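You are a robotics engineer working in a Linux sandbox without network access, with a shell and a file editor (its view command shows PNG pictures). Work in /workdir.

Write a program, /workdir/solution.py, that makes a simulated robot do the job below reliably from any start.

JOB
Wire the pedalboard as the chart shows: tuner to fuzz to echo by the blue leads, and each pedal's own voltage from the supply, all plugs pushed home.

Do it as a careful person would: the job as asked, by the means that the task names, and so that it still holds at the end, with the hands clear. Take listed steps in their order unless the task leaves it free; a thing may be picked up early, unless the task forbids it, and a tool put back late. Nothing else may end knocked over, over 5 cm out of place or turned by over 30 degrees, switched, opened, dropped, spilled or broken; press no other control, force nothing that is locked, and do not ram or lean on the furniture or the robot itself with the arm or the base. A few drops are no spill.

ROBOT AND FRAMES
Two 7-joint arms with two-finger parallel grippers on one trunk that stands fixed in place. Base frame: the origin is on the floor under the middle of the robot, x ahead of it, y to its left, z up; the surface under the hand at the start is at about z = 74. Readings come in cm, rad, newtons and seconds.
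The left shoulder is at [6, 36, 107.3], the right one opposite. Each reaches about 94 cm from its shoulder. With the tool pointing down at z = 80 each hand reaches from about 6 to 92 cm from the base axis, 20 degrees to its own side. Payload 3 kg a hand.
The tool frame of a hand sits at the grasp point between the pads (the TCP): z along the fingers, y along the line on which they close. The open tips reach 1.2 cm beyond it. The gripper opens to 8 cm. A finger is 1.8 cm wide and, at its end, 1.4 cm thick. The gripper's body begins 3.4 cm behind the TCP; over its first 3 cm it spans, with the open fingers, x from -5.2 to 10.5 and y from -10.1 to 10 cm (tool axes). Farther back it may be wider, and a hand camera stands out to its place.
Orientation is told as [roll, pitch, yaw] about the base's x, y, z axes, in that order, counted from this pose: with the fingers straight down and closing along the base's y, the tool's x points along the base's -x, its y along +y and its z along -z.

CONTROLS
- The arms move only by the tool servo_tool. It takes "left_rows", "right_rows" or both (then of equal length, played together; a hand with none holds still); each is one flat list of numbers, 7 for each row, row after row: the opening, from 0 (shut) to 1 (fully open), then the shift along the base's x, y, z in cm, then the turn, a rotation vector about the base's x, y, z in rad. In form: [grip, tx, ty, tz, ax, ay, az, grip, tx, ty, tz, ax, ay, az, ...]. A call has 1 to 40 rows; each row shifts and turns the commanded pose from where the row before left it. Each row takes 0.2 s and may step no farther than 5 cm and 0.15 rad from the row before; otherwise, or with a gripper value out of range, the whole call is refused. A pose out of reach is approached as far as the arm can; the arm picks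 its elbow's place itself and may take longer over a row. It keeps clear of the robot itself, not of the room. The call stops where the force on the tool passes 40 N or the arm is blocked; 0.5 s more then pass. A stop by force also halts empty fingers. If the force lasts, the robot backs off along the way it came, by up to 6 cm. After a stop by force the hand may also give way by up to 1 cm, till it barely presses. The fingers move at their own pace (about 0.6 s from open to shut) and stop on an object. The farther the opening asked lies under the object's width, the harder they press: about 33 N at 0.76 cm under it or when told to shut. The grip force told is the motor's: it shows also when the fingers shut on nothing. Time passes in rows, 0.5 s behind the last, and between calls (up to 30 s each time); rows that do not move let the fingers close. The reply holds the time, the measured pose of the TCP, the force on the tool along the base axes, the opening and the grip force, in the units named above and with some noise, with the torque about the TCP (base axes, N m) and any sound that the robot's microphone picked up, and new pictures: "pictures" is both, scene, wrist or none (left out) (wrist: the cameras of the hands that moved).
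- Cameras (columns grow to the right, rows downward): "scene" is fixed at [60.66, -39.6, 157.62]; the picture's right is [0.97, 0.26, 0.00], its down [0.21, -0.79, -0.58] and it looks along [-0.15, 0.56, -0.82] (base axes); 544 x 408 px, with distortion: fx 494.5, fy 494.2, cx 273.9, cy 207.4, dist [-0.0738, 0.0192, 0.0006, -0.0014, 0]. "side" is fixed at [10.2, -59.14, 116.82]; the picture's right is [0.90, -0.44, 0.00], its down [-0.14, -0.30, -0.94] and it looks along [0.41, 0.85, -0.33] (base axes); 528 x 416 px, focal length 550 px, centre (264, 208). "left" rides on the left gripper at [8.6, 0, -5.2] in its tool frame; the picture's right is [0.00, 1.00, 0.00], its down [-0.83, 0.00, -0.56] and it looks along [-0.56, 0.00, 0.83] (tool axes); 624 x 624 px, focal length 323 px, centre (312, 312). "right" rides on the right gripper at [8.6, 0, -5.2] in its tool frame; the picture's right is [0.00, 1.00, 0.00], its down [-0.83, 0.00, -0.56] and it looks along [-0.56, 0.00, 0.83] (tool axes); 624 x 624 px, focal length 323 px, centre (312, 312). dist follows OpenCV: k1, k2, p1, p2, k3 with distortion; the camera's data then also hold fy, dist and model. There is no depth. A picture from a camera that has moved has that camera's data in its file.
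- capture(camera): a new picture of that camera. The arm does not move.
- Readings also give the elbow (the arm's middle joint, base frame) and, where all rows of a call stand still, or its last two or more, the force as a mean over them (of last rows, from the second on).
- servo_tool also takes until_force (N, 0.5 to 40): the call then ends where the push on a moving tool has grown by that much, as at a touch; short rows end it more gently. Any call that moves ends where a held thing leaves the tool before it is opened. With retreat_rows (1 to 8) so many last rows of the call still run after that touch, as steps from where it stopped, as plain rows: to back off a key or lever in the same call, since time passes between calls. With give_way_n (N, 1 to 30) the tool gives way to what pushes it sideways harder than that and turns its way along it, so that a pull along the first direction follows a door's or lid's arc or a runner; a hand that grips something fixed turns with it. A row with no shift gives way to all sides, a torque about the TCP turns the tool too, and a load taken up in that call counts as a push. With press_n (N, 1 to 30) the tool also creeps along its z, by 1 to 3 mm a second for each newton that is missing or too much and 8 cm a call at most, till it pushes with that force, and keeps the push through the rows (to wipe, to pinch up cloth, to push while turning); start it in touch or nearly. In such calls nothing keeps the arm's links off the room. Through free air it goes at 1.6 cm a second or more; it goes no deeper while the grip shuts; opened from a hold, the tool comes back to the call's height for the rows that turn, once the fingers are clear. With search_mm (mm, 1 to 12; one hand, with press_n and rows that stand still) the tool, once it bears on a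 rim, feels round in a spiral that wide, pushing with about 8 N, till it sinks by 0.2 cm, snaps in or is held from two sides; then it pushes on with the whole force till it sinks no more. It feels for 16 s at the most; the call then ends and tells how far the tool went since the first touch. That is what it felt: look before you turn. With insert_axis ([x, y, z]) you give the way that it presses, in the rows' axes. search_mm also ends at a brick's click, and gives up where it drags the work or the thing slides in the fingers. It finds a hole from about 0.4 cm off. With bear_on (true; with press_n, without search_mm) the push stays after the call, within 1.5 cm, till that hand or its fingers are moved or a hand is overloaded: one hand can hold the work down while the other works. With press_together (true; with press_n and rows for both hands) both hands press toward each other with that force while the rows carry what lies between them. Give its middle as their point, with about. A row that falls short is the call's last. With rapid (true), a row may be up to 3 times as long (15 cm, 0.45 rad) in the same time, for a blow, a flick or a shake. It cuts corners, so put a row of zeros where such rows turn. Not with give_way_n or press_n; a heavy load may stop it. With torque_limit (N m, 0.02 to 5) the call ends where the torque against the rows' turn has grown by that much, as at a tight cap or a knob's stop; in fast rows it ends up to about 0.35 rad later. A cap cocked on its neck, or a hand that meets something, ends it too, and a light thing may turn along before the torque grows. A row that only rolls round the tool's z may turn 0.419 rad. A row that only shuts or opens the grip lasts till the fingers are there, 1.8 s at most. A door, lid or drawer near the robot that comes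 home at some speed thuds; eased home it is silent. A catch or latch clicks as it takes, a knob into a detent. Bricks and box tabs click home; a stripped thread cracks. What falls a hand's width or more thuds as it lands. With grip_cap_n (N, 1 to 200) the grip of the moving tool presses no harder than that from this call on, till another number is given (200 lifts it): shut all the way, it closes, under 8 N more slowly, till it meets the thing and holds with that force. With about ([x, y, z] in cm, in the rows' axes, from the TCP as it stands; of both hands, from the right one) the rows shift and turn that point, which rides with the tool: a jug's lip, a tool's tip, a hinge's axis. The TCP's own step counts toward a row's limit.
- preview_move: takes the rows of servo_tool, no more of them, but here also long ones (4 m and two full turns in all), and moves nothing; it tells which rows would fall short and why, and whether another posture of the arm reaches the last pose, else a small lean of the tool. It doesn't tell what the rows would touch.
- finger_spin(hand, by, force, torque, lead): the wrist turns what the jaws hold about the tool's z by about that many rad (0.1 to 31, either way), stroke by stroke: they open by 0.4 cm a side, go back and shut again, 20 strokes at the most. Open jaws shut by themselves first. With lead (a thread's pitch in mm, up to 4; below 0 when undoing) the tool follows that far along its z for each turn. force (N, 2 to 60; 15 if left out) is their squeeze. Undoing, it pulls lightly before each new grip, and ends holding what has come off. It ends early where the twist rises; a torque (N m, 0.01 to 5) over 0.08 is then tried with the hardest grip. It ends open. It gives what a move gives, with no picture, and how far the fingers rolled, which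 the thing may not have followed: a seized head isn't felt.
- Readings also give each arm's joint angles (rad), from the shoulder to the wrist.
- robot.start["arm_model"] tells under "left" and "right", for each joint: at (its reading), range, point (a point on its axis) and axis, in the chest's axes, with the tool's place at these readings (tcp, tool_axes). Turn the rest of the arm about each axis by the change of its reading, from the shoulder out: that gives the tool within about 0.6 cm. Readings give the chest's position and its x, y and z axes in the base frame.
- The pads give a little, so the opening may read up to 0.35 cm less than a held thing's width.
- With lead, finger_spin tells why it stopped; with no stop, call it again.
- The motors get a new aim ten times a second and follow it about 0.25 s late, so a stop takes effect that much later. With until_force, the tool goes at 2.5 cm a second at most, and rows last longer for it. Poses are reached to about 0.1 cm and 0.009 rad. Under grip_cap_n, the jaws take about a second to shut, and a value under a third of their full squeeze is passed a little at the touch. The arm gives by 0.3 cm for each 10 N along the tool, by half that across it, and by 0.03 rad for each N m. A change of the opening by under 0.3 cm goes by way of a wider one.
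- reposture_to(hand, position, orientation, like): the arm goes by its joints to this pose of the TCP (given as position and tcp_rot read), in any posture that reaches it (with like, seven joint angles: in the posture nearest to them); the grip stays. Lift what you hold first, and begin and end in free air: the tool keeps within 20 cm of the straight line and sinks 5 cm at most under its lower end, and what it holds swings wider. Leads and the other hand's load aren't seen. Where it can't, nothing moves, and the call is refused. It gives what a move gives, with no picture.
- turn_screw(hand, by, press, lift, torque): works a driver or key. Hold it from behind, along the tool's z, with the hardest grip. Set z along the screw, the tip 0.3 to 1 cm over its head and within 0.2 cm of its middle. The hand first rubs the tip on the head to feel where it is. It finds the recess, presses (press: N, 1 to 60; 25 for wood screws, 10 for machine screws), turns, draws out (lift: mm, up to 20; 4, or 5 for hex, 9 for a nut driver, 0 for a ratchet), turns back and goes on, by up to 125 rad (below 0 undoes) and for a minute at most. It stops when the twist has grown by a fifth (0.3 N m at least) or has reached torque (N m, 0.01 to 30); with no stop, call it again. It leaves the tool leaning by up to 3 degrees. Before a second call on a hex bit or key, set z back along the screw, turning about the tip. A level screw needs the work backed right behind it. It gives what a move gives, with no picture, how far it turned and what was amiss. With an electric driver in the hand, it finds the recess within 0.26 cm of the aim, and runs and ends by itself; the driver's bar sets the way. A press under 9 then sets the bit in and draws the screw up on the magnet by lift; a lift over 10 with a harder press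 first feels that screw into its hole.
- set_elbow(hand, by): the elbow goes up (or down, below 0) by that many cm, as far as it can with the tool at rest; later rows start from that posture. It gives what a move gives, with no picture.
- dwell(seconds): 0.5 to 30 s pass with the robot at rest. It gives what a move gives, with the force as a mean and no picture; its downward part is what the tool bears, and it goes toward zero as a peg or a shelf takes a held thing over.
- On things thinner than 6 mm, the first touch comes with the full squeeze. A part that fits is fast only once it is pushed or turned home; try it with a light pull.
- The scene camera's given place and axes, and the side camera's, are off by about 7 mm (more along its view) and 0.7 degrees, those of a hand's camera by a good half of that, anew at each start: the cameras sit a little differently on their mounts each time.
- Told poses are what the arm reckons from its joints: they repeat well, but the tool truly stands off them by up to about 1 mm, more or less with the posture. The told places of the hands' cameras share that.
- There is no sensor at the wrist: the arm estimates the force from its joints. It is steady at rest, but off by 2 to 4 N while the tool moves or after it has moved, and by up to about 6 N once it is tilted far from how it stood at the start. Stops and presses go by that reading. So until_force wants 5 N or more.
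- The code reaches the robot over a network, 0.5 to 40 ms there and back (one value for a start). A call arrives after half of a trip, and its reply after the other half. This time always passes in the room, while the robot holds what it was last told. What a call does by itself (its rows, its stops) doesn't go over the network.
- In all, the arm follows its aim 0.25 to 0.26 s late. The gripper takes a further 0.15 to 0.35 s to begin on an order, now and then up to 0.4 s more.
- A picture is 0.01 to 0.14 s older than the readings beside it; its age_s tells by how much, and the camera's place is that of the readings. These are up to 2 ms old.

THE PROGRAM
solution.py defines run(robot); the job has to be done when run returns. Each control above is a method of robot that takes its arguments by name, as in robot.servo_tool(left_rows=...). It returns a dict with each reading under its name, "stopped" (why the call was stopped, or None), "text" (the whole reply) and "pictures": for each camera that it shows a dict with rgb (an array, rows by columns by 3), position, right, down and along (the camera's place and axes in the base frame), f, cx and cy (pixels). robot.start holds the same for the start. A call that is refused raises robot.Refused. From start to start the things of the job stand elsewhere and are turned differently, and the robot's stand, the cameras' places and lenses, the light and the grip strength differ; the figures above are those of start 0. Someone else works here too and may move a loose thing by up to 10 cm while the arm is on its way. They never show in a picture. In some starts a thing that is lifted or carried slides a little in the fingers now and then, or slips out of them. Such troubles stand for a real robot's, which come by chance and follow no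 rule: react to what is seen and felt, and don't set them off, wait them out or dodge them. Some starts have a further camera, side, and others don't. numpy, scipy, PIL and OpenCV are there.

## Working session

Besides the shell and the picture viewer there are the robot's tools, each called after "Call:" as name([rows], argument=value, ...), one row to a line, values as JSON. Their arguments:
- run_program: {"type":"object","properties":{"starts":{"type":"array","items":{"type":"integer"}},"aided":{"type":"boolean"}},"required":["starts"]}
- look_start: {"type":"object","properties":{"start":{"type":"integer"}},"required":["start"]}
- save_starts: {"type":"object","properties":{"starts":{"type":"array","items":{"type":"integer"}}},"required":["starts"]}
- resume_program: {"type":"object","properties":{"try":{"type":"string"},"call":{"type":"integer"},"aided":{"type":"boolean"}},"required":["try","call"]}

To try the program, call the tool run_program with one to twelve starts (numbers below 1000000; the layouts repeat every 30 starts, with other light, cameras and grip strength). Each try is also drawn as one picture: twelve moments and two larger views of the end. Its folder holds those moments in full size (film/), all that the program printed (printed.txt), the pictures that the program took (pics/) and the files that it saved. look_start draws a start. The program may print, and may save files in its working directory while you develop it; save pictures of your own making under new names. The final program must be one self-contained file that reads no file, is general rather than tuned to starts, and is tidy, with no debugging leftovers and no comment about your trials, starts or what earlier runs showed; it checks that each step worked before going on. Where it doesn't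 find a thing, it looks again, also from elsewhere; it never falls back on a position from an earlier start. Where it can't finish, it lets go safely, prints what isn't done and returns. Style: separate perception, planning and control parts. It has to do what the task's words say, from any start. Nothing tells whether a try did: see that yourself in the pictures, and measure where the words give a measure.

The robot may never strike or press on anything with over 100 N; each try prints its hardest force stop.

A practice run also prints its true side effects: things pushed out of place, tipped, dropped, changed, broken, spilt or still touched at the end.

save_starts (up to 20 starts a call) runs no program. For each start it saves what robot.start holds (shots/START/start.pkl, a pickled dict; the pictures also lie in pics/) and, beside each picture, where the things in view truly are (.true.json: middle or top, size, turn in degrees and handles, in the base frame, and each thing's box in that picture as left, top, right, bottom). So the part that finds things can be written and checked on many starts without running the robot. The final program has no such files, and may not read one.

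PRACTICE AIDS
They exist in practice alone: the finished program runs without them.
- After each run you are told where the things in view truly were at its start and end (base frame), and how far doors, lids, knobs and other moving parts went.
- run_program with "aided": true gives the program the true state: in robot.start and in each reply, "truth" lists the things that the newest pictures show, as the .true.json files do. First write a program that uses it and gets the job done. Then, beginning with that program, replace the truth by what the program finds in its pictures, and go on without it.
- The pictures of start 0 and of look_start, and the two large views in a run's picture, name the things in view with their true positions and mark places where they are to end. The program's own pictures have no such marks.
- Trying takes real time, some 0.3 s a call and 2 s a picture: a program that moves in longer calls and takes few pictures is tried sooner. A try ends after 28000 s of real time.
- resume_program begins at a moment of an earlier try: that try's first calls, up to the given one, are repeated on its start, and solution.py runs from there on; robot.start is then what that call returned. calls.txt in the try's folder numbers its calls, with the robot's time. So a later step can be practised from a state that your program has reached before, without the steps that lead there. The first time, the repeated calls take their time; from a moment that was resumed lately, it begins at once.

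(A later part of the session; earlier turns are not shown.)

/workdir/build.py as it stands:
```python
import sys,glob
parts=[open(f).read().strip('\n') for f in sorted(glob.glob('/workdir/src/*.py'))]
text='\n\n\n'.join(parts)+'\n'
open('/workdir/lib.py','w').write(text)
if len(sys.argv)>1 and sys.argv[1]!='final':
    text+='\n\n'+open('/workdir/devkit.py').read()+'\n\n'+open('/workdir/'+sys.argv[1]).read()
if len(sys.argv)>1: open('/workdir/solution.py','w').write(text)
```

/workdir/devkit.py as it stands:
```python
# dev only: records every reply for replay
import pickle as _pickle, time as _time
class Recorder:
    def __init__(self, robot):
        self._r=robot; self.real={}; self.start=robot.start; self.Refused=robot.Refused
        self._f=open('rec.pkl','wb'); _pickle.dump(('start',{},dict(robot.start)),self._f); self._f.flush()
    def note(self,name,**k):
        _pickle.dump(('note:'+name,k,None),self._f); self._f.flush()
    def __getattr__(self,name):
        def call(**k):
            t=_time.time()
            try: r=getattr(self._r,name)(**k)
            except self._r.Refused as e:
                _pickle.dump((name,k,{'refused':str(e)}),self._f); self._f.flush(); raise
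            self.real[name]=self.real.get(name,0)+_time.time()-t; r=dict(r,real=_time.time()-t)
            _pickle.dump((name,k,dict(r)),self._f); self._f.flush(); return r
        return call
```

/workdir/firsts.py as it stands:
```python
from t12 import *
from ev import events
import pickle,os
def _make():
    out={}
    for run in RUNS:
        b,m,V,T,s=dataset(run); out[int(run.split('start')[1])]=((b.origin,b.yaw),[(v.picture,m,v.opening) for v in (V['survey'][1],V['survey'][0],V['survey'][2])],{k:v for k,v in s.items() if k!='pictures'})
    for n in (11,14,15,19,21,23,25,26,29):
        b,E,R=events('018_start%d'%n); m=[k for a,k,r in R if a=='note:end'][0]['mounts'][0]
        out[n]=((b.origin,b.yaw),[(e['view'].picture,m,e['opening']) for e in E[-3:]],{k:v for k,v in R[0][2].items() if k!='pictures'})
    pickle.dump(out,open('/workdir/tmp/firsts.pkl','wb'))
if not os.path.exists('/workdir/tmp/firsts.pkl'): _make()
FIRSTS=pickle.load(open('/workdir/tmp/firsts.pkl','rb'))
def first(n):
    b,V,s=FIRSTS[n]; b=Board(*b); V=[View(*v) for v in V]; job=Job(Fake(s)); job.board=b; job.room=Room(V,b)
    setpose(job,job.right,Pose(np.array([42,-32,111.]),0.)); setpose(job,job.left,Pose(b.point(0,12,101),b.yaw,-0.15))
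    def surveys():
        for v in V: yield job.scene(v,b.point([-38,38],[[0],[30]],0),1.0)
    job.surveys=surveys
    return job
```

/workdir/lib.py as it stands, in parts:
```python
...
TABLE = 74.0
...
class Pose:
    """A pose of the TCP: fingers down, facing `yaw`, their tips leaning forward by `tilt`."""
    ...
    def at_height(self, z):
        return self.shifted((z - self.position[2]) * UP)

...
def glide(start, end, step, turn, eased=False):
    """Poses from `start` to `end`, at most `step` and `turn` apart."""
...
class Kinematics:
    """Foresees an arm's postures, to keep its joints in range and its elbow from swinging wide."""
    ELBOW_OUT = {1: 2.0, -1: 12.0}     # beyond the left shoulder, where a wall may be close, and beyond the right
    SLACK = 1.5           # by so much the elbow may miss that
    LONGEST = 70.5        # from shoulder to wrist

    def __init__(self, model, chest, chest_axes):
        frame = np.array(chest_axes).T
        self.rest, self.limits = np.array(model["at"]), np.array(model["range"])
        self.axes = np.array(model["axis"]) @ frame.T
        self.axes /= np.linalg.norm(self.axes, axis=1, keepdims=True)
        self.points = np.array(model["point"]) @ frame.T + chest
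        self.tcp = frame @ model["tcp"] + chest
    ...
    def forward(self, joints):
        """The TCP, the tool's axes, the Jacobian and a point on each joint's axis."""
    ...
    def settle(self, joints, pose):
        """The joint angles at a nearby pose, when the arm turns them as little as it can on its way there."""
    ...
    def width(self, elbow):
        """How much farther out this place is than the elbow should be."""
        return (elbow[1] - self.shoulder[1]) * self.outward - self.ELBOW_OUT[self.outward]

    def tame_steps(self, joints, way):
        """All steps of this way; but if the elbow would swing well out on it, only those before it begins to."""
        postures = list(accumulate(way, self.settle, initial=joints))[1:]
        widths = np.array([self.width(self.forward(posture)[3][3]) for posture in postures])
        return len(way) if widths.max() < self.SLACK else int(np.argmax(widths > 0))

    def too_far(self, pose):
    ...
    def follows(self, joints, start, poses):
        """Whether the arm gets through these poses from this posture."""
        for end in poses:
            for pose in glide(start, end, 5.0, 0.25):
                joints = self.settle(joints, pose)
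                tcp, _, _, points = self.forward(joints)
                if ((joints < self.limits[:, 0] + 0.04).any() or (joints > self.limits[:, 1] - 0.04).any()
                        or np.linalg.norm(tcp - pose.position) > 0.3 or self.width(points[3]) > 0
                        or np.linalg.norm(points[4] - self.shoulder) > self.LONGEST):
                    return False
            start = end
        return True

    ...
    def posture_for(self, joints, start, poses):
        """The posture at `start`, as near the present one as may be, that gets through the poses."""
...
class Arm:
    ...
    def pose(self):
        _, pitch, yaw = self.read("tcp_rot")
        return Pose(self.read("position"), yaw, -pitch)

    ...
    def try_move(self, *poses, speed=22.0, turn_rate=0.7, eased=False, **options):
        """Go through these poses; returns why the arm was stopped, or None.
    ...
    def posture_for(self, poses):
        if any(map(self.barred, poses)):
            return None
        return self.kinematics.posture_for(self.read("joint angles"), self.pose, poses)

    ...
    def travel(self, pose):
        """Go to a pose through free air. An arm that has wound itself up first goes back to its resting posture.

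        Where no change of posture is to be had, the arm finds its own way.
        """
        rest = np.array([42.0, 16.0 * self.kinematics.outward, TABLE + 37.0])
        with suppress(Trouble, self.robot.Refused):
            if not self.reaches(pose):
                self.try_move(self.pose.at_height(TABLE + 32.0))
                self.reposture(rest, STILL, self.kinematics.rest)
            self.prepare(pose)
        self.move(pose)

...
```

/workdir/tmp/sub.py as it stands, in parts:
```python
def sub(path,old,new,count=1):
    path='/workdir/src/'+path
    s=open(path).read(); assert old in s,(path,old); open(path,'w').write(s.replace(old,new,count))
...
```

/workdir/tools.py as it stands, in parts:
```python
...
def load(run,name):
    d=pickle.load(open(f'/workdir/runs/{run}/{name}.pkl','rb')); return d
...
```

```bash
cd /workdir && cat src/h_job.py
```

```text
# ======================================================================================
# Control: the job
# ======================================================================================

Choice = namedtuple("Choice", "cost arm grasp move")


class Job:
    MOST_STEPS = 50
    LOOKOUTS = (45, 20), (55, 5), (60, 28), (45, -10)      # x and y of where the hand looks out for the board
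    SURVEYS = (0.0, 12.0), (14.0, 14.0), (-14.0, 14.0)     # side and out of where it looks over the table
    SETTLING = 4.0                # seconds till a hanging lead has caught up with the hand
    PROUD = 0.27                  # a plug that stands out so much farther than its neighbours is not home

    def __init__(self, robot):
        self.robot, self.readings, self.sounds = robot, dict(robot.start), set()
        self.left, self.right = (Arm(robot, side, self.readings, self.sounds) for side in ("left", "right"))
        self.arm = self.left
        self.board = self.room = None
        self.board_doubted = False
        self.filled = []          # sockets with a plug in them, the latest last
        self.unsure = {}          # of these, the ones whose plug may not be home, and by how much
        self.waiting = {}         # the loose leads but the one in work, each with the scene that showed it last
        self.memory = Memory()
        self.landing = None, 0.0  # the socket and the side of the latest landing
        self.undoing = None       # the wire that is being taken out again
        self.troubles = 0
        self.put_back = None      # where the lead in the hand may be laid down

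    def run(self):
        for _ in range(self.MOST_STEPS):
            try:
                if self.next_step():
                    print("The pedalboard is wired.")
                    return
            except (Trouble, self.robot.Refused, ValueError) as trouble:    # a fit with no data raises the last
                print("Trouble:", trouble)
                self.troubles += 1
                self.let_go()
        undone = [f"{left.name} to {right.name}" for left, right in self.open_wires()]
        undone += [f"pushing home the plug in {socket.name}" for socket in self.unsure]
        print("Not done:", ", ".join(undone) or "the last check that all plugs are home")

    def next_step(self):
        """Do the next piece of the work; returns whether the job is done."""
        begun = [wire for wire in self.open_wires() if set(wire) & set(self.filled)]
        if self.room is None:
            self.find_board()
        elif "pop" in self.sounds:
            print("A plug was heard to come out.")
            self.sounds.clear()
            self.inspect()
        elif self.unsure:
            self.reseat(*self.unsure.popitem())
        elif begun:
            self.finish_wire(begun[0])
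        elif self.open_wires():
            self.begin_wire()
        elif self.inspect():
            self.arm.park()
            return True
        return False

    def open_wires(self):
        return [wire for wire in CHART if not set(wire) <= set(self.filled)]

    # ---- Looking ----

    def use(self, arm):
        if arm is not self.arm:
            self.arm.park()
            self.arm = arm
        if not arm.calibrated:
            self.calibrate()

    def overlook(self, side, out):
        self.arm.asked_opening = FULL_OPENING
        self.arm.travel(Pose(self.board.point(side, out, TABLE + 27.0), self.board.yaw, -0.15))
        return self.arm.look()

    def find_board(self):
        """Find the board, at first roughly and then by its sockets, and map the table around it."""
        self.right.park()
        self.arm = self.left
        first_views = [View(picture) for picture in self.robot.start["pictures"].values()]
        self.board = None if self.troubles else search_board(first_views)
        for x, y in np.roll(self.LOOKOUTS, self.troubles, 0):
            if self.board is None:
                self.left.travel(Pose(np.array([x, y, HANG_HEIGHT]), 0.0))
                scene = View(self.robot.capture(camera="scene")["pictures"]["scene"])
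                self.board = search_board([self.left.look(), scene])
        if self.board is None:
            raise Trouble("the pedalboard is nowhere to be seen")
        views = [self.overlook(side, 12.0) for side in (12.0, 0.0, -12.0)]
        self.board = search_board(views, self.board) or self.board
        self.calibrate()
        self.room = Room([view.with_mount(self.left.mount) for view in views], self.board)

    def calibrate(self):
        """Look at the sockets from several sides, to learn how the hand's camera sits."""
        arm, board, views = self.arm, self.board, []
        stands = [(-13, 13, 15, 0.45, 0.25), (-3, 13, 14, -0.4, 0.25), (0, 8, 12, 0, 0),
                  (3, 13, 14, 0.4, 0.25), (13, 13, 15, -0.45, 0.25)]
        if arm is self.right:
            stands = [(-24, 13, 15, 0.5, 0.25), (-18, 9, 13, 0.0, 0.1), (-12, 13, 14, -0.3, 0.25),
                      (-12, 12, 13, 0.5, 0.25), (-6, 12, 14, 0.1, 0.25)]
        for side, out, height, turn, tilt in stands:
            pose = Pose(board.point(side, out, TABLE + height), board.yaw + turn, tilt)
            if arm.reaches(pose):
                arm.travel(pose)
                views.append(arm.look())
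        doubt = [1.0, 1.0, 0.05, 0.05] if arm is self.left else [0.1, 0.1, 0.05, 0.004]
        empty = [socket for socket in SOCKETS.values() if socket not in self.filled]
        board, mount, agreeing = fit_sockets(views, board, empty, arm.mount, doubt,
                                             [0.4, 0.4, 0.5, 0.008, 0.008, 0.008], 1.0)
        if len(agreeing) < 4:
            raise Trouble(f"the {arm.side} camera does not find the sockets")
        arm.mount, arm.calibrated = mount, True
        if arm is self.left:
            self.board = board

    def check_board(self, view):
        """Find the board anew if this overview shows it elsewhere; returns an overview to go by."""
        rough = search_board([view], self.board)
        if rough and (np.linalg.norm(rough.origin - self.board.origin) > 2.0 or abs(rough.yaw - self.board.yaw) > 0.08):
            print("The board has moved.")
            self.board = rough
        elif not self.board_doubted:
            return view
        self.board_doubted = False
        try:
            self.calibrate()
        except Trouble:
            self.room = None
            raise
        return self.overlook(*self.SURVEYS[0])

    def scene(self, view, around, margin, least=LIKELY_PLUG):
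        ground = Ground(view, self.board, Grid.around(around.reshape(-1, 3), margin, 10))
        plugs = [plug for kind in (PATCH, POWER) for plug in find_plugs(ground, self.room, kind, least)]
        return Scene(self.board, self.room, ground, plugs, frozenset(self.filled))

    def surveys(self):
        """Scenes of the whole table, each from another stand."""
        self.use(self.left)
        for side, out in self.SURVEYS:
            view = self.check_board(self.overlook(side + 3.0 * np.sin(2.0 * self.troubles), out))
            yield self.scene(view, self.board.point([-38, 38], [[0], [30]], 0), 1.0)

    def watch(self, socket):
        """A view of the plug in this socket from above."""
        poses = [watch_pose(self.board, socket)]
        self.use(self.left if self.left.reaches(*poses) else self.right)
        self.arm.asked_opening = FULL_OPENING
        self.arm.travel(*poses)
        return self.arm.look()

    def inspect(self):
        """Look at every plug from close by; returns whether all are home."""
        sockets = sorted(self.filled, key=lambda socket: -socket.side)
        views = {socket: self.watch(socket) for socket in sockets}
        gaps = {socket: seat_gap([views[near] for near in sockets if abs(near.side - socket.side) < 6.0],
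                                 self.board, socket) for socket in sockets}
        for socket, gap in gaps.items():
            around = sorted(sockets, key=lambda other: abs(other.side - socket.side))[1:4]
            if gap - min(np.median([gaps[other] for other in around] or 0.0), 0.3) > self.PROUD:
                self.unsure[socket] = gap
        return not self.unsure

    # ---- Choosing what to do next ----

    def choose(self, options, arms=None):
        """Of (cost, grasp, move) options the cheapest that an arm can do, as a Choice; or None."""
        price = cache(self.memory.price)
        ranked = sorted((Choice(cost + price(grasp) + 0.8 * (arm is self.right), arm, grasp, move)
                         for cost, grasp, move in options if price(grasp) < FAIR_GRASP + LEEWAY
                         for arm in arms or (self.left, self.right)), key=lambda choice: choice.cost)
        failures = Counter()
        for choice in ranked:
            _, arm, grasp, move = choice
            tries = (arm, grasp), (arm, grasp, getattr(move, "socket", None)), (arm, move)
            if max(failures[key] for key in tries) < 6:
                poses = move.poses(self.board, grasp.pose)
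                if not arm.reaches(*poses[:2]):
                    failures[arm, grasp] += 6
                elif arm.reaches(*poses):
                    return choice
                elif not any(map(arm.barred, poses)):
                    failures.update(tries[1:])
        return None

    def sight_leads(self):
        """Each loose lead, with the survey that shows it best."""
        kinds, found, scenes = Counter(wire[0].kind for wire in self.open_wires()), {}, []
        for scene in self.surveys():
            scenes.append(scene)
            found.update({lead: scene for lead in scene.loose_leads()})
            leads = distinct_leads(sorted(found, key=lambda lead: -lead.clearness), kinds)
            if sum(len(lead.plugs) == 2 and lead.clearness > CLEAR_LEAD for lead in leads) == kinds.total():
                break
        for scene, kind in product(scenes, kinds):
            missing = sum(lead.kind is kind for lead in leads) < kinds[kind]
            if missing and (lead := find_by_bend(scene.ground, kind, scene.unclaimed(kind, leads))):
                found[lead] = scene
                leads.append(lead)
        if not leads:
            raise Trouble("no loose lead is to be seen")
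        return {lead: replace(found[lead], lead=lead, others=frozenset(leads) - {lead}) for lead in leads}

    def decide(self, leads):
        """The lead to go on with and how, or None for how if a wire has to make way for it.

        A lead that cannot be taken well is dealt with first, as every further wire makes that harder.
        """
        memory, outlook = self.memory, Outlook(next(iter(leads.values())), leads, self.memory)
        leeway = np.interp(memory.shuffles, [1, 4], [0.0, LEEWAY])
        choices = {lead: choice for lead in leads if (choice := self.choose(outlook.moves(lead, leeway)))}
        stuck = [lead for lead in leads if lead not in choices and not (choices and outlook.waits(lead))]
        surely_stuck = [lead for lead in stuck if lead.sure or not choices]
        for lead in outlook.in_way(surely_stuck):
            if choice := memory.shuffles < 4 and self.choose(outlook.moves(lead, stuck=surely_stuck)):
                return lead, choice
        for lead in surely_stuck:
            drag = memory.drags < 3 and self.choose(outlook.drags(lead, 0.0 if choices else LEEWAY))
            if choice := drag or self.choose(outlook.moves(lead, LEEWAY)):
                return lead, choice
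        for lead in stuck:
            if choice := memory.drags < 7 and self.choose(outlook.rakes(lead)):
                return lead, choice
        for lead in surely_stuck:
            if outlook.wired and memory.undone.total() < 4 and (outlook.trapped(lead) or not choices):
                return lead, None
        if not choices:
            memory.drags = 0
            raise Trouble("no loose lead can be taken")
        return min(choices.items(), key=lambda pair: pair[1].cost)

    def begin_wire(self):
        self.waiting = self.sight_leads()
        lead, choice = self.decide(self.waiting)
        if choice is None:
            return self.unwire(wire_over(lead, self.waiting[lead], self.filled))
        scene = self.waiting.pop(lead)
        if isinstance(choice.move, Slide):
            return self.drag(lead, choice) if choice.grasp.width else self.rake(lead, choice)
        return self.carry(scene, choice) if choice.move.plug else self.carry_by_cord(lead, choice)

    def finish_wire(self, wire):
        done, socket = sorted(wire, key=lambda socket: socket not in self.filled)
        kinds = Counter(other[0].kind for other in self.open_wires() if other is not wire)
        strangers = [plug for lead in self.waiting if lead.kind is socket.kind and lead.whole for plug in lead.plugs]
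        for scene in self.surveys():
            own = None if wire is self.undoing else find_other_end(
                scene.ground, scene.plugs_of(socket.kind), seated_plug(self.board, done),
                strangers if kinds[socket.kind] else None)
            if own or wire is self.undoing:
                break
        sights = {lead: scene for lead in scene.loose_leads()
                  if len(lead.plugs) == 2 and not (own and lead.repeats(own))} | self.waiting
        self.waiting = {lead: sights[lead] for lead in distinct_leads(sights, kinds)}
        if own:
            scene, move = replace(scene, others=frozenset(self.waiting)), Carry(own.plugs[0], socket)
            if choice := self.choose((0.0, grasp, move) for grasp in plug_grasps(scene, move.plug)):
                return self.carry(scene, choice)
        self.memory.landings.append(self.landing)
        again = wire is not self.undoing and len(self.memory.failed_landings(done)) < 2
        outlook = Outlook(replace(scene, filled=scene.filled - {done}), self.waiting, self.memory)
        choice = self.choose(outlook.withdrawals(wire, done, again))
        if choice is None:
            raise Trouble(f"the other plug of the lead in {done.name} cannot be taken")
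        return self.lay_again(done, choice)

    # ---- Handling ----

    def carry(self, scene, choice):
        """Look at a plug from close by, take it, and put it into its socket or lay it down elsewhere."""
        _, arm, grasp, move = choice
        goal = move.socket.name if move.socket else "a better place"
        print(f"Taking a {move.plug.kind.name} plug to {goal} with the {arm.side} hand.")
        poses = move.poses(self.board, grasp.pose)
        overhead = (poses[0].shifted(ahead * heading(grasp.pose.yaw)) for ahead in (5.0, 2.5, 0.0))
        overhead = next((pose for pose in overhead
                         if scene.clearance(pose, grasp.opening) > 0 and arm.reaches(pose, *poses)), poses[0])
        with self.memory.trying(grasp):
            self.approach(arm, grasp, (overhead, *poses))
            _, _, grasp, move = self.look_closely(scene, choice)
        with self.memory.trying(grasp):
            arm.prepare(*move.poses(self.board, grasp.pose))
            self.deliver(move, Hold.of(move.plug, self.take(grasp)))

    def look_closely(self, survey, choice):
        """The same choice, set right by a view from above its plug."""
        _, arm, grasp, move = choice
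        scene = self.scene(arm.look(), move.plug.middle, 9.0, least=0.5)
        scene = replace(scene, lead=survey.lead, others=survey.others)
        plug = next((plug for plug in scene.plugs if plug.same_as(move.plug)), None)
        if plug is None:
            raise Trouble("the plug is not where it was seen")
        move = replace(move, plug=plug)
        options = ((0.7 * abs(other.pose.yaw - grasp.pose.yaw), other, move) for other in plug_grasps(scene, plug))
        if choice := self.choose(options, [arm]):
            return choice
        raise Trouble("there is no room for the fingers")

    def carry_by_cord(self, lead, choice):
        _, arm, grasp, move = choice
        print(f"Taking a {lead.kind.name} cord to a better place with the {arm.side} hand.")
        with self.memory.trying(grasp):
            self.approach(arm, grasp, move.poses(self.board, grasp.pose))
            self.take(grasp)
            self.deliver(move, None)

    def drag(self, lead, choice):
        _, arm, grasp, move = choice
        print(f"Dragging a {lead.kind.name} lead into the open with the {arm.side} hand.")
        self.memory.drags += 1
        with self.memory.trying(grasp):
            self.approach(arm, grasp, move.poses(self.board, grasp.pose))
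            start, self.put_back = self.take(grasp), None
            end = move.end(start).shifted(DRAG_HEIGHT * UP)
            if arm.try_move(start.toward(end, 0.2).at_height(end.position[2]), end, speed=2.5, until_force=8.0):
                self.board_doubted = True
                raise Trouble("the lead is caught or has slipped out")
            arm.set_opening(grasp.opening + 1.0)
            self.open_and_rise()

    def rake(self, lead, choice):
        """Draw the shut fingers over the table. Where they stand on the lead, they are lowered again farther on."""
        _, arm, grasp, move = choice
        print(f"Raking a {lead.kind.name} lead away from the board with the {arm.side} hand.")
        self.memory.drags += 1
        self.memory.mishaps.append(grasp.pose)
        self.approach(arm, grasp, move.poses(self.board, grasp.pose))
        arm.move(grasp.pose.at_height(TABLE + 6.0))
        for step in range(4):
            arm.try_move(grasp.pose.shifted(step / 4 * move.shift + 0.1 * UP), speed=2.5, until_force=6.0)
            if arm.try_move(arm.pose.shifted(move.shift / 4), speed=2.5, until_force=10.0):
                self.board_doubted = True
                break
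        self.open_and_rise()

    def take_plugged(self, plug, shift):
        """Take a plug that sticks in a socket, with a hand that can then shift it; returns the hand's pose."""
        slide = Slide(shift)
        choice = self.choose((0.0, socket_grasp(plug, tilt), slide) for tilt in (0.0, 0.2))
        if choice is None:
            raise Trouble("a plug in its socket is out of reach")
        self.approach(choice.arm, choice.grasp, slide.poses(self.board, choice.grasp.pose))
        return self.take(choice.grasp)

    def unwire(self, wire):
        """Draw out one plug of a finished wire; the lead is then laid aside by the other."""
        socket = max(wire, key=self.filled.index)
        print(f"Unplugging {socket.name} to make way for another lead.")
        self.memory.undone[wire] += 1
        self.take_plugged(seated_plug(self.board, socket), -6.0 * heading(self.board.yaw))
        self.draw_out(socket)
        self.undoing, self.put_back = wire, None
        self.open_and_rise()

    def lay_again(self, socket, choice):
        """Pull a lead's only plug out again and let the lead down anew."""
        _, arm, grasp, move = choice
        print(f"Laying the lead in {socket.name} again with the {arm.side} hand.")
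        self.approach(arm, grasp, move.poses(self.board, grasp.pose))
        hold = Hold.of(move.plug, self.take(grasp))
        self.draw_out(socket)
        self.undoing = None
        self.deliver(move, hold)

    def reseat(self, socket, gap):
        """Push home a plug that stands out of its socket by about `gap`; if it does not snap, put it in anew."""
        gap = seat_gap([self.watch(socket)], self.board, socket, gap)
        if gap == np.inf:
            self.filled.remove(socket)
            raise Trouble(f"the plug has come out of {socket.name}")
        print(f"Pushing the plug in {socket.name} home.")
        plug, shift = seated_plug(self.board, socket), gap * heading(self.board.yaw)
        plug = replace(plug, middle=plug.middle - shift)
        pose = self.take_plugged(plug, shift)
        if self.push(pose.shifted(shift), plug.kind, search=False):
            return self.release(socket)
        self.draw_out(socket)
        return self.plug_in(socket, Hold.of(plug, pose))

    def approach(self, arm, grasp, poses):
        self.use(arm)
        arm.asked_opening = grasp.opening
        arm.prepare(*poses)
        arm.move(poses[0])

    def take(self, grasp):
        """Go down on a thing and shut the fingers; returns the pose in which they hold it."""
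        arm, height = self.arm, grasp.pose.position[2]
        arm.asked_opening = grasp.opening
        arm.move(grasp.pose.at_height(FREE_HEIGHT), grasp.pose.at_height(max(TABLE + 6.0, height + 2.5)))
        if arm.try_move(grasp.pose, speed=2.5, eased=True, until_force=8.0):
            if arm.pose.position[2] > height + max(grasp.width / 2 - 0.1, 0.35):
                raise Trouble("something is in the way of the fingers")
            arm.try_move(arm.pose.shifted(0.08 * UP))
        arm.set_opening(0.0)
        opening = arm.opening
        if not grasp.width - 0.3 < opening < grasp.width + 0.12:
            arm.set_opening(grasp.opening)
            raise Trouble(f"the fingers shut to {opening:.2f} cm, not to {grasp.width:.2f} cm")
        pose = arm.pose
        self.put_back = pose if height < PEDAL_BOTTOM else None
        if grasp.retreat:
            arm.try_move(pose.shifted(0.2 * UP - grasp.retreat * heading(pose.yaw)), speed=2.5, until_force=8.0)
        return pose

    def draw_out(self, socket):
        arm = self.arm
        drawn = arm.pose.shifted(-(socket.kind.tip + 1.0) * heading(arm.pose.yaw))
        if arm.try_move(drawn, speed=2.5, until_force=30.0):
            self.unsure[socket] = 0.5
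            raise Trouble(f"the plug does not come out of {socket.name}")
        self.filled.remove(socket)
        self.sounds.clear()
        self.put_back = Landing(socket.side).laid(self.board, arm.pose.tilt)

    def deliver(self, move, hold):
        """Carry the held plug where it is to go. Near plugged leads, feel for a snag while lifting."""
        arm, start = self.arm, self.arm.pose
        up, down = move.route(self.board, start)
        if len(self.open_wires()) == len(CHART):
            arm.move(*up, speed=12.0, within=4.0)
        elif arm.try_move(*up, speed=2.5, until_force=8.0):
            raise Trouble("the lead is caught or has slipped out")
        if move.landing is None:
            arm.move(*down, speed=12.0)
        else:
            self.put_back = move.landing.laid(self.board, start.tilt)
            self.landing = move.socket, move.landing.side
            arm.move(down[0], speed=14.0, turn_rate=0.6, eased=True, within=4.0)
            self.robot.dwell(seconds=self.SETTLING)
            arm.move(*down[1:], speed=10.0)
        self.memory.drags = 0
        if move.socket is None:
            self.memory.shuffles += 1
            self.put_down(wide=move.plug is None)
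        else:
            self.plug_in(move.socket, hold)
            if move.landing is None:
                self.memory.shuffles, self.memory.landings = 0, []

    def sight(self, socket, hold):
        """Look over the held plug at its socket; returns how the plug is held and where the board truly is."""
        arm = self.arm
        for lower in (0.0, 0.9):
            arm.move(ready_pose(self.board, socket, hold.tilt).shifted(-lower * UP), speed=10.0)
            view = View(arm.look().picture, arm.mount)
            hold, match = measure_hold(view, arm.pose, hold)
            if match < 0.25 or not -0.25 < hold.tilt < 0.5:
                raise Trouble("the plug does not sit well in the fingers")
            tip = arm.pose.position + arm.pose.axes @ hold.middle + socket.kind.tip * heading(self.board.yaw)
            hidden = view.cast(tip, self.board.origin[2] - 0.9)
            board, _, agreeing = fit_sockets([view], self.board, [socket], arm.mount,
                                             [0.2, 0.2, 0.2, 0.001], [0] * 6, 0.7)
            if agreeing and (lower or self.board.local(hidden)[1] > 1.0):
                return hold, board
        self.board_doubted = True
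        raise Trouble(f"{socket.name} is not where it was")

    def plug_in(self, socket, hold):
        """Put the held plug into a socket. Only its snap tells that it is home."""
        arm, kind = self.arm, socket.kind
        for attempt in range(3):
            hold, board = self.sight(socket, hold)
            above, lined_up, home = way_in(board, socket, hold)
            short = -finger_room(board, home)
            if short > 0.4 * (kind.tip - kind.seated):
                raise Trouble("the plug has slid too far back in the fingers")
            arm.move(above, lined_up, speed=8.0)
            snapped = self.push(home, kind, search=attempt > 0)
            gap = (home.position - arm.pose.position) @ heading(board.yaw)
            if snapped:
                return self.release(socket)
            if short > -0.2 and abs(gap - short) < 0.4:
                self.unsure[socket] = gap
                return self.release(socket)
            arm.move(lined_up, above, speed=5.0)
        raise Trouble(f"the plug does not go into {socket.name}")

    def push(self, home, kind, search):
        """Push the lined-up plug in, as far as the fingers allow; returns whether it snapped home.

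        A plug that has gone in askew is set straight by a little lowering or raising of the hand.
        """
        arm, ahead = self.arm, heading(home.yaw)
        deepest = home.shifted(min(1.3, finger_room(self.board, home) + 0.5) * ahead)
        self.sounds.discard("snap")
        if search:
            arm.send([[0.0] * 6] * 5, press_n=kind.push - 2, search_mm=4, insert_axis=ahead.tolist())
        else:
            arm.try_move(deepest, speed=1.5, until_force=kind.push)
        start = arm.pose
        for rise in (-0.3, 0.3):
            if "snap" not in self.sounds:
                eased = start.shifted(rise * UP - 0.25 * ahead)
                further = max((deepest.position - eased.position) @ ahead, 0.3)
                arm.try_move(eased, eased.shifted(further * ahead), speed=1.5, until_force=kind.push)
        return "snap" in self.sounds

    def release(self, socket):
        if socket not in self.filled:
            self.filled.append(socket)
        self.put_back = None
        self.open_and_rise()

    def put_down(self, wide=False):
        """Lay down what the hand holds. A cord's bend may spring up; it slips past fingers that open wide."""
        arm, place = self.arm, self.put_back
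        self.put_back = None
        self.memory.laid.append(self.board.local(place.position)[0])
        arm.try_move(place.at_height(np.clip(arm.pose.position[2], TABLE + 7.0, FREE_HEIGHT)),
                     place.at_height(TABLE + 5.0), speed=10.0)
        if arm.try_move(place.shifted(0.15 * UP), speed=2.5, eased=True, until_force=7.0):
            arm.try_move(arm.pose.shifted(0.4 * UP))
        if wide:
            arm.set_opening(3.6)
        self.open_and_rise()

    def open_and_rise(self):
        """Let go and rise. If a plugged cord hangs on a finger, go down again and turn out of it."""
        arm = self.arm
        if arm.asked_opening == 0.0:
            arm.set_opening(arm.opening + 0.9)
        low = arm.pose.at_height(FREE_HEIGHT)
        if arm.pose.position[2] < FREE_HEIGHT - 0.5:
            arm.move(low, speed=10.0)
        high = low.at_height(SHED_HEIGHT)
        if not self.filled or arm.pose.position[2] > SHED_HEIGHT - 0.5 or not arm.reaches(high):
            return
        arm.asked_opening = FULL_OPENING
        arm.prepare(high)
        for turn in (0.8, -0.8, 1.4, -1.4):
            if not arm.try_move(arm.pose.at_height(SHED_HEIGHT), speed=2.5, until_force=7.0):
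                return
            print("A cord hangs on a finger.")
            self.board_doubted = True
            arm.try_move(low, replace(low, yaw=low.yaw + turn).shifted(3.0 * heading(self.board.yaw)), speed=8.0)
        raise Trouble("a cord does not come off the fingers")

    def let_go(self):
        """Lay down what the hand holds, and rise."""
        try:
            if self.put_back and self.arm.asked_opening == 0.0:
                if self.arm.opening > 0.2:
                    self.put_down()
                else:
                    self.memory.laid.clear()      # the lead has slipped out and may lie on any other
            self.open_and_rise()
        except (Trouble, self.robot.Refused) as trouble:
            print("Trouble while letting go:", trouble)


def run(robot):
    Job(robot).run()
```

```bash
cd /workdir && cat > tmp/ed46.py <<'EOF'
import sys; sys.path.insert(0,'tmp')
from sub import sub
f='src/e_kinematics.py'
sub(f,'''    SLACK = 1.5           # by so much the elbow may miss that
''','''    SINGULAR = 0.4        # so near the shoulder's singular posture, the elbow may swing either way
    SLACKS = 1.5, 0.1     # by so much the arm may miss these two bounds
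''')
sub(f,'''    def tame_steps(self, joints, way):
        """All steps of this way; but if the elbow would swing well out on it, only those before it begins to."""
        postures = list(accumulate(way, self.settle, initial=joints))[1:]
        widths = np.array([self.width(self.forward(posture)[3][3]) for posture in postures])
        return len(way) if widths.max() < self.SLACK else int(np.argmax(widths > 0))
''','''    def excess(self, joints, elbow):
        """By how many slacks a posture oversteps the bounds that keep the elbow from swinging wide."""
        return max(np.divide([self.width(elbow), self.SINGULAR - np.hypot(joints[1], np.cos(joints[2]))], self.SLACKS))

    def tame_steps(self, joints, way):
        """All steps of this way; but if the elbow may swing well out on it, only those before it begins to."""
        postures = list(accumulate(way, self.settle, initial=joints))[1:]
        excesses = np.array([self.excess(posture, self.forward(posture)[3][3]) for posture in postures])
        return len(way) if excesses.max() < 1 else int(np.argmax(excesses > 0))
''')
sub(f,'''or self.width(points[3]) > 0
''','''or self.excess(joints, points[3]) > 0
''')
f='src/g_arm.py'
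sub(f,'''                self.try_move(self.pose.at_height(TABLE + 32.0))
                self.reposture''','''                with suppress(Trouble):
                    self.try_move(self.pose.at_height(TABLE + 32.0))
                self.reposture''')
EOF
python tmp/ed46.py && python build.py && cat > tmp/elb12.py <<'EOF'
import sys; sys.path.insert(0,'/workdir')
from lib import *
import pickle,time
np.set_printoptions(precision=2,suppress=True,linewidth=200)
rows,s=pickle.load(open('/workdir/tmp/elb2.pkl','rb')); K=Kinematics(s['arm_model']['left'],np.array(s['chest position']),s['chest axes'])
q=np.array([0.52,0.59,-0.05,1.84,-0.21,0.51,0.71])
tcp,axes,_,pts=K.forward(q); print(tcp,pts[3])
r=Rotation.from_matrix(axes*[-1,1,-1]).as_euler('xyz'); here=Pose(tcp,r[2],-r[1]); print(r)
park=Pose(np.array([38,32,111.]),0.0)
def show(q,here,poses):
    out=[]
    for end in poses:
        for p in glide(here,end,1.0,0.05):
            q=K.settle(q,p); out.append((K.forward(q)[3][3,1],np.hypot(q[1],np.cos(q[2]))))
        here=end
    out=np.array(out); print('  elbow max %.1f  m min %.2f'%(out[:,0].max(),out[:,1].min()),q)
    return q
show(q,here,[park])
p=K.posture_for(q,here,[park]); print('posture',p)
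if p is not None: show(p,here,[park])
up=here.at_height(106.); print('up',K.posture_for(q,here,[up])); show(q,here,[up])
rest=Pose(np.array([42,16,111.]),0.0)
q0=K.rest; t,a,_,_=K.forward(q0); r=Rotation.from_matrix(a*[-1,1,-1]).as_euler('xyz'); q0=show(q0,Pose(t,r[2],-r[1]),[rest]); show(q0,rest,[park]); print(K.posture_for(q0,rest,[park]))
EOF
python tmp/elb12.py; (time python t13.py > tmp/plan_46.txt) 2>&1 | grep real; diff <(cut -c1-75 tmp/plan_40.txt | sed 's/ [0-9]*s |.*//') <(cut -c1-75 tmp/plan_46.txt | sed 's/ [0-9]*s |.*//')
```

```text
real	2m13.601sTraceback (most recent call last):
  File "/workdir/tmp/ed46.py", line 4, in <module>
    sub(f,'''    SLACK = 1.5           # by so much the elbow may miss that
    ~~~^^^^^^^^^^^^^^^^^^^^^^^^^^^^^^^^^^^^^^^^^^^^^^^^^^^^^^^^^^^^^^^^^^^^
    ''','''    SINGULAR = 0.4        # so near the shoulder's singular posture, the elbow may swing either way
    ^^^^^^^^^^^^^^^^^^^^^^^^^^^^^^^^^^^^^^^^^^^^^^^^^^^^^^^^^^^^^^^^^^^^^^^^^^^^^^^^^^^^^^^^^^^^^^^^^^^^^^^^^^
        SLACKS = 1.5, 0.1     # by so much the arm may miss these two bounds
        ^^^^^^^^^^^^^^^^^^^^^^^^^^^^^^^^^^^^^^^^^^^^^^^^^^^^^^^^^^^^^^^^^^^^
    ''')
    ^^^^
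  File "/workdir/tmp/sub.py", line 3, in sub
    s=open(path).read(); assert old in s,(path,old); open(path,'w').write(s.replace(old,new,count))
      ~~~~^^^^^^
FileNotFoundError: [Errno 2] No such file or directory: '/workdir/src/src/e_kinematics.py'
python3.13: can't open file '/workdir/tmp/elb12.py': [Errno 2] No such file or directory
```

```bash
cd /workdir && mv tmp/plan_46.txt tmp/plan_44.txt && sed -i "s#f='src/#f='#" tmp/ed46.py && python tmp/ed46.py && python build.py && cat > tmp/elb12.py <<'EOF'
import sys; sys.path.insert(0,'/workdir')
from lib import *
import pickle,time
np.set_printoptions(precision=2,suppress=True,linewidth=200)
rows,s=pickle.load(open('/workdir/tmp/elb2.pkl','rb')); K=Kinematics(s['arm_model']['left'],np.array(s['chest position']),s['chest axes'])
q=np.array([0.52,0.59,-0.05,1.84,-0.21,0.51,0.71])
tcp,axes,_,pts=K.forward(q); print(tcp,pts[3])
r=Rotation.from_matrix(axes*[-1,1,-1]).as_euler('xyz'); here=Pose(tcp,r[2],-r[1]); print(r)
park=Pose(np.array([38,32,111.]),0.0)
def show(q,here,poses):
    out=[]
    for end in poses:
        for p in glide(here,end,1.0,0.05):
            q=K.settle(q,p); out.append((K.forward(q)[3][3,1],np.hypot(q[1],np.cos(q[2]))))
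        here=end
    out=np.array(out); print('  elbow max %.1f  m min %.2f'%(out[:,0].max(),out[:,1].min()),q)
    return q
show(q,here,[park])
p=K.posture_for(q,here,[park]); print('posture',p)
if p is not None: show(p,here,[park])
up=here.at_height(106.); print('up',K.posture_for(q,here,[up])); show(q,here,[up])
rest=Pose(np.array([42,16,111.]),0.0)
q0=K.rest; t,a,_,_=K.forward(q0); r=Rotation.from_matrix(a*[-1,1,-1]).as_euler('xyz'); q0=show(q0,Pose(t,r[2],-r[1]),[rest]); show(q0,rest,[park]); print(K.posture_for(q0,rest,[park]))
EOF
python tmp/elb12.py
```

```text
[67.38  5.39 86.88] [ 27.41  24.23 129.  ]
[ 0.   -0.25  0.05]
  elbow max 41.9  m min 1.00 [ 0.3  -0.76 -0.15  2.64 -0.11  1.26  0.23]
posture [ 0.26  0.61  0.23  1.83 -0.48  0.55  0.88]
  elbow max 35.1  m min 0.93 [-0.   -0.76  0.11  2.65  0.08  1.25  0.05]
up [ 0.52  0.59 -0.05  1.84 -0.21  0.51  0.71]
  elbow max 27.6  m min 1.05 [ 0.5   0.32 -0.02  1.73 -0.16  0.88  0.63]
  elbow max 35.5  m min 1.07 [ 0.19 -0.46  0.28  2.42  0.14  1.17  0.39]
  elbow max 37.1  m min 1.08 [ 0.09 -0.75  0.03  2.65  0.02  1.25  0.1 ]
[ 0.19 -0.46  0.28  2.42  0.14  1.17  0.39]
```

```bash
cd /workdir && (time python t13.py > tmp/plan_46.txt) 2>&1 | grep real; wc -l tmp/plan_44.txt tmp/plan_46.txt; diff <(sed 's/ [0-9]*s |.*//' tmp/plan_44.txt) <(sed 's/ [0-9]*s |.*//' tmp/plan_46.txt)
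```

```text
real	1m51.142s
  30 tmp/plan_44.txt
  30 tmp/plan_46.txt
  60 total
9c9
< 8 a2u2u2a2 L16 R-30 l 6.9 CORD0.6 1,8 c0.3>LAY land -26
---
> 8 a2u2u2a2 L16 R-30 l 7.2 CORD0.6 1,8 c0.3>LAY land -26 lean
```

```bash
cd /workdir && python build.py final && md5sum solution.py && wc -l solution.py && awk 'length>120{print FILENAME": "FNR}' solution.py; python -m pyflakes solution.py 2>/dev/null; grep -n -i -E "open\(|pickle|truth|imwrite|np\.load|trial|start [0-9]" solution.py; python -c "import solution" && cp solution.py tmp/final_046.py && rm -rf tmp/src_046 && cp -r src tmp/src_046
```

```text
eec7927270c3f10fb091706bdc1c9879  solution.py
2387 solution.py
```

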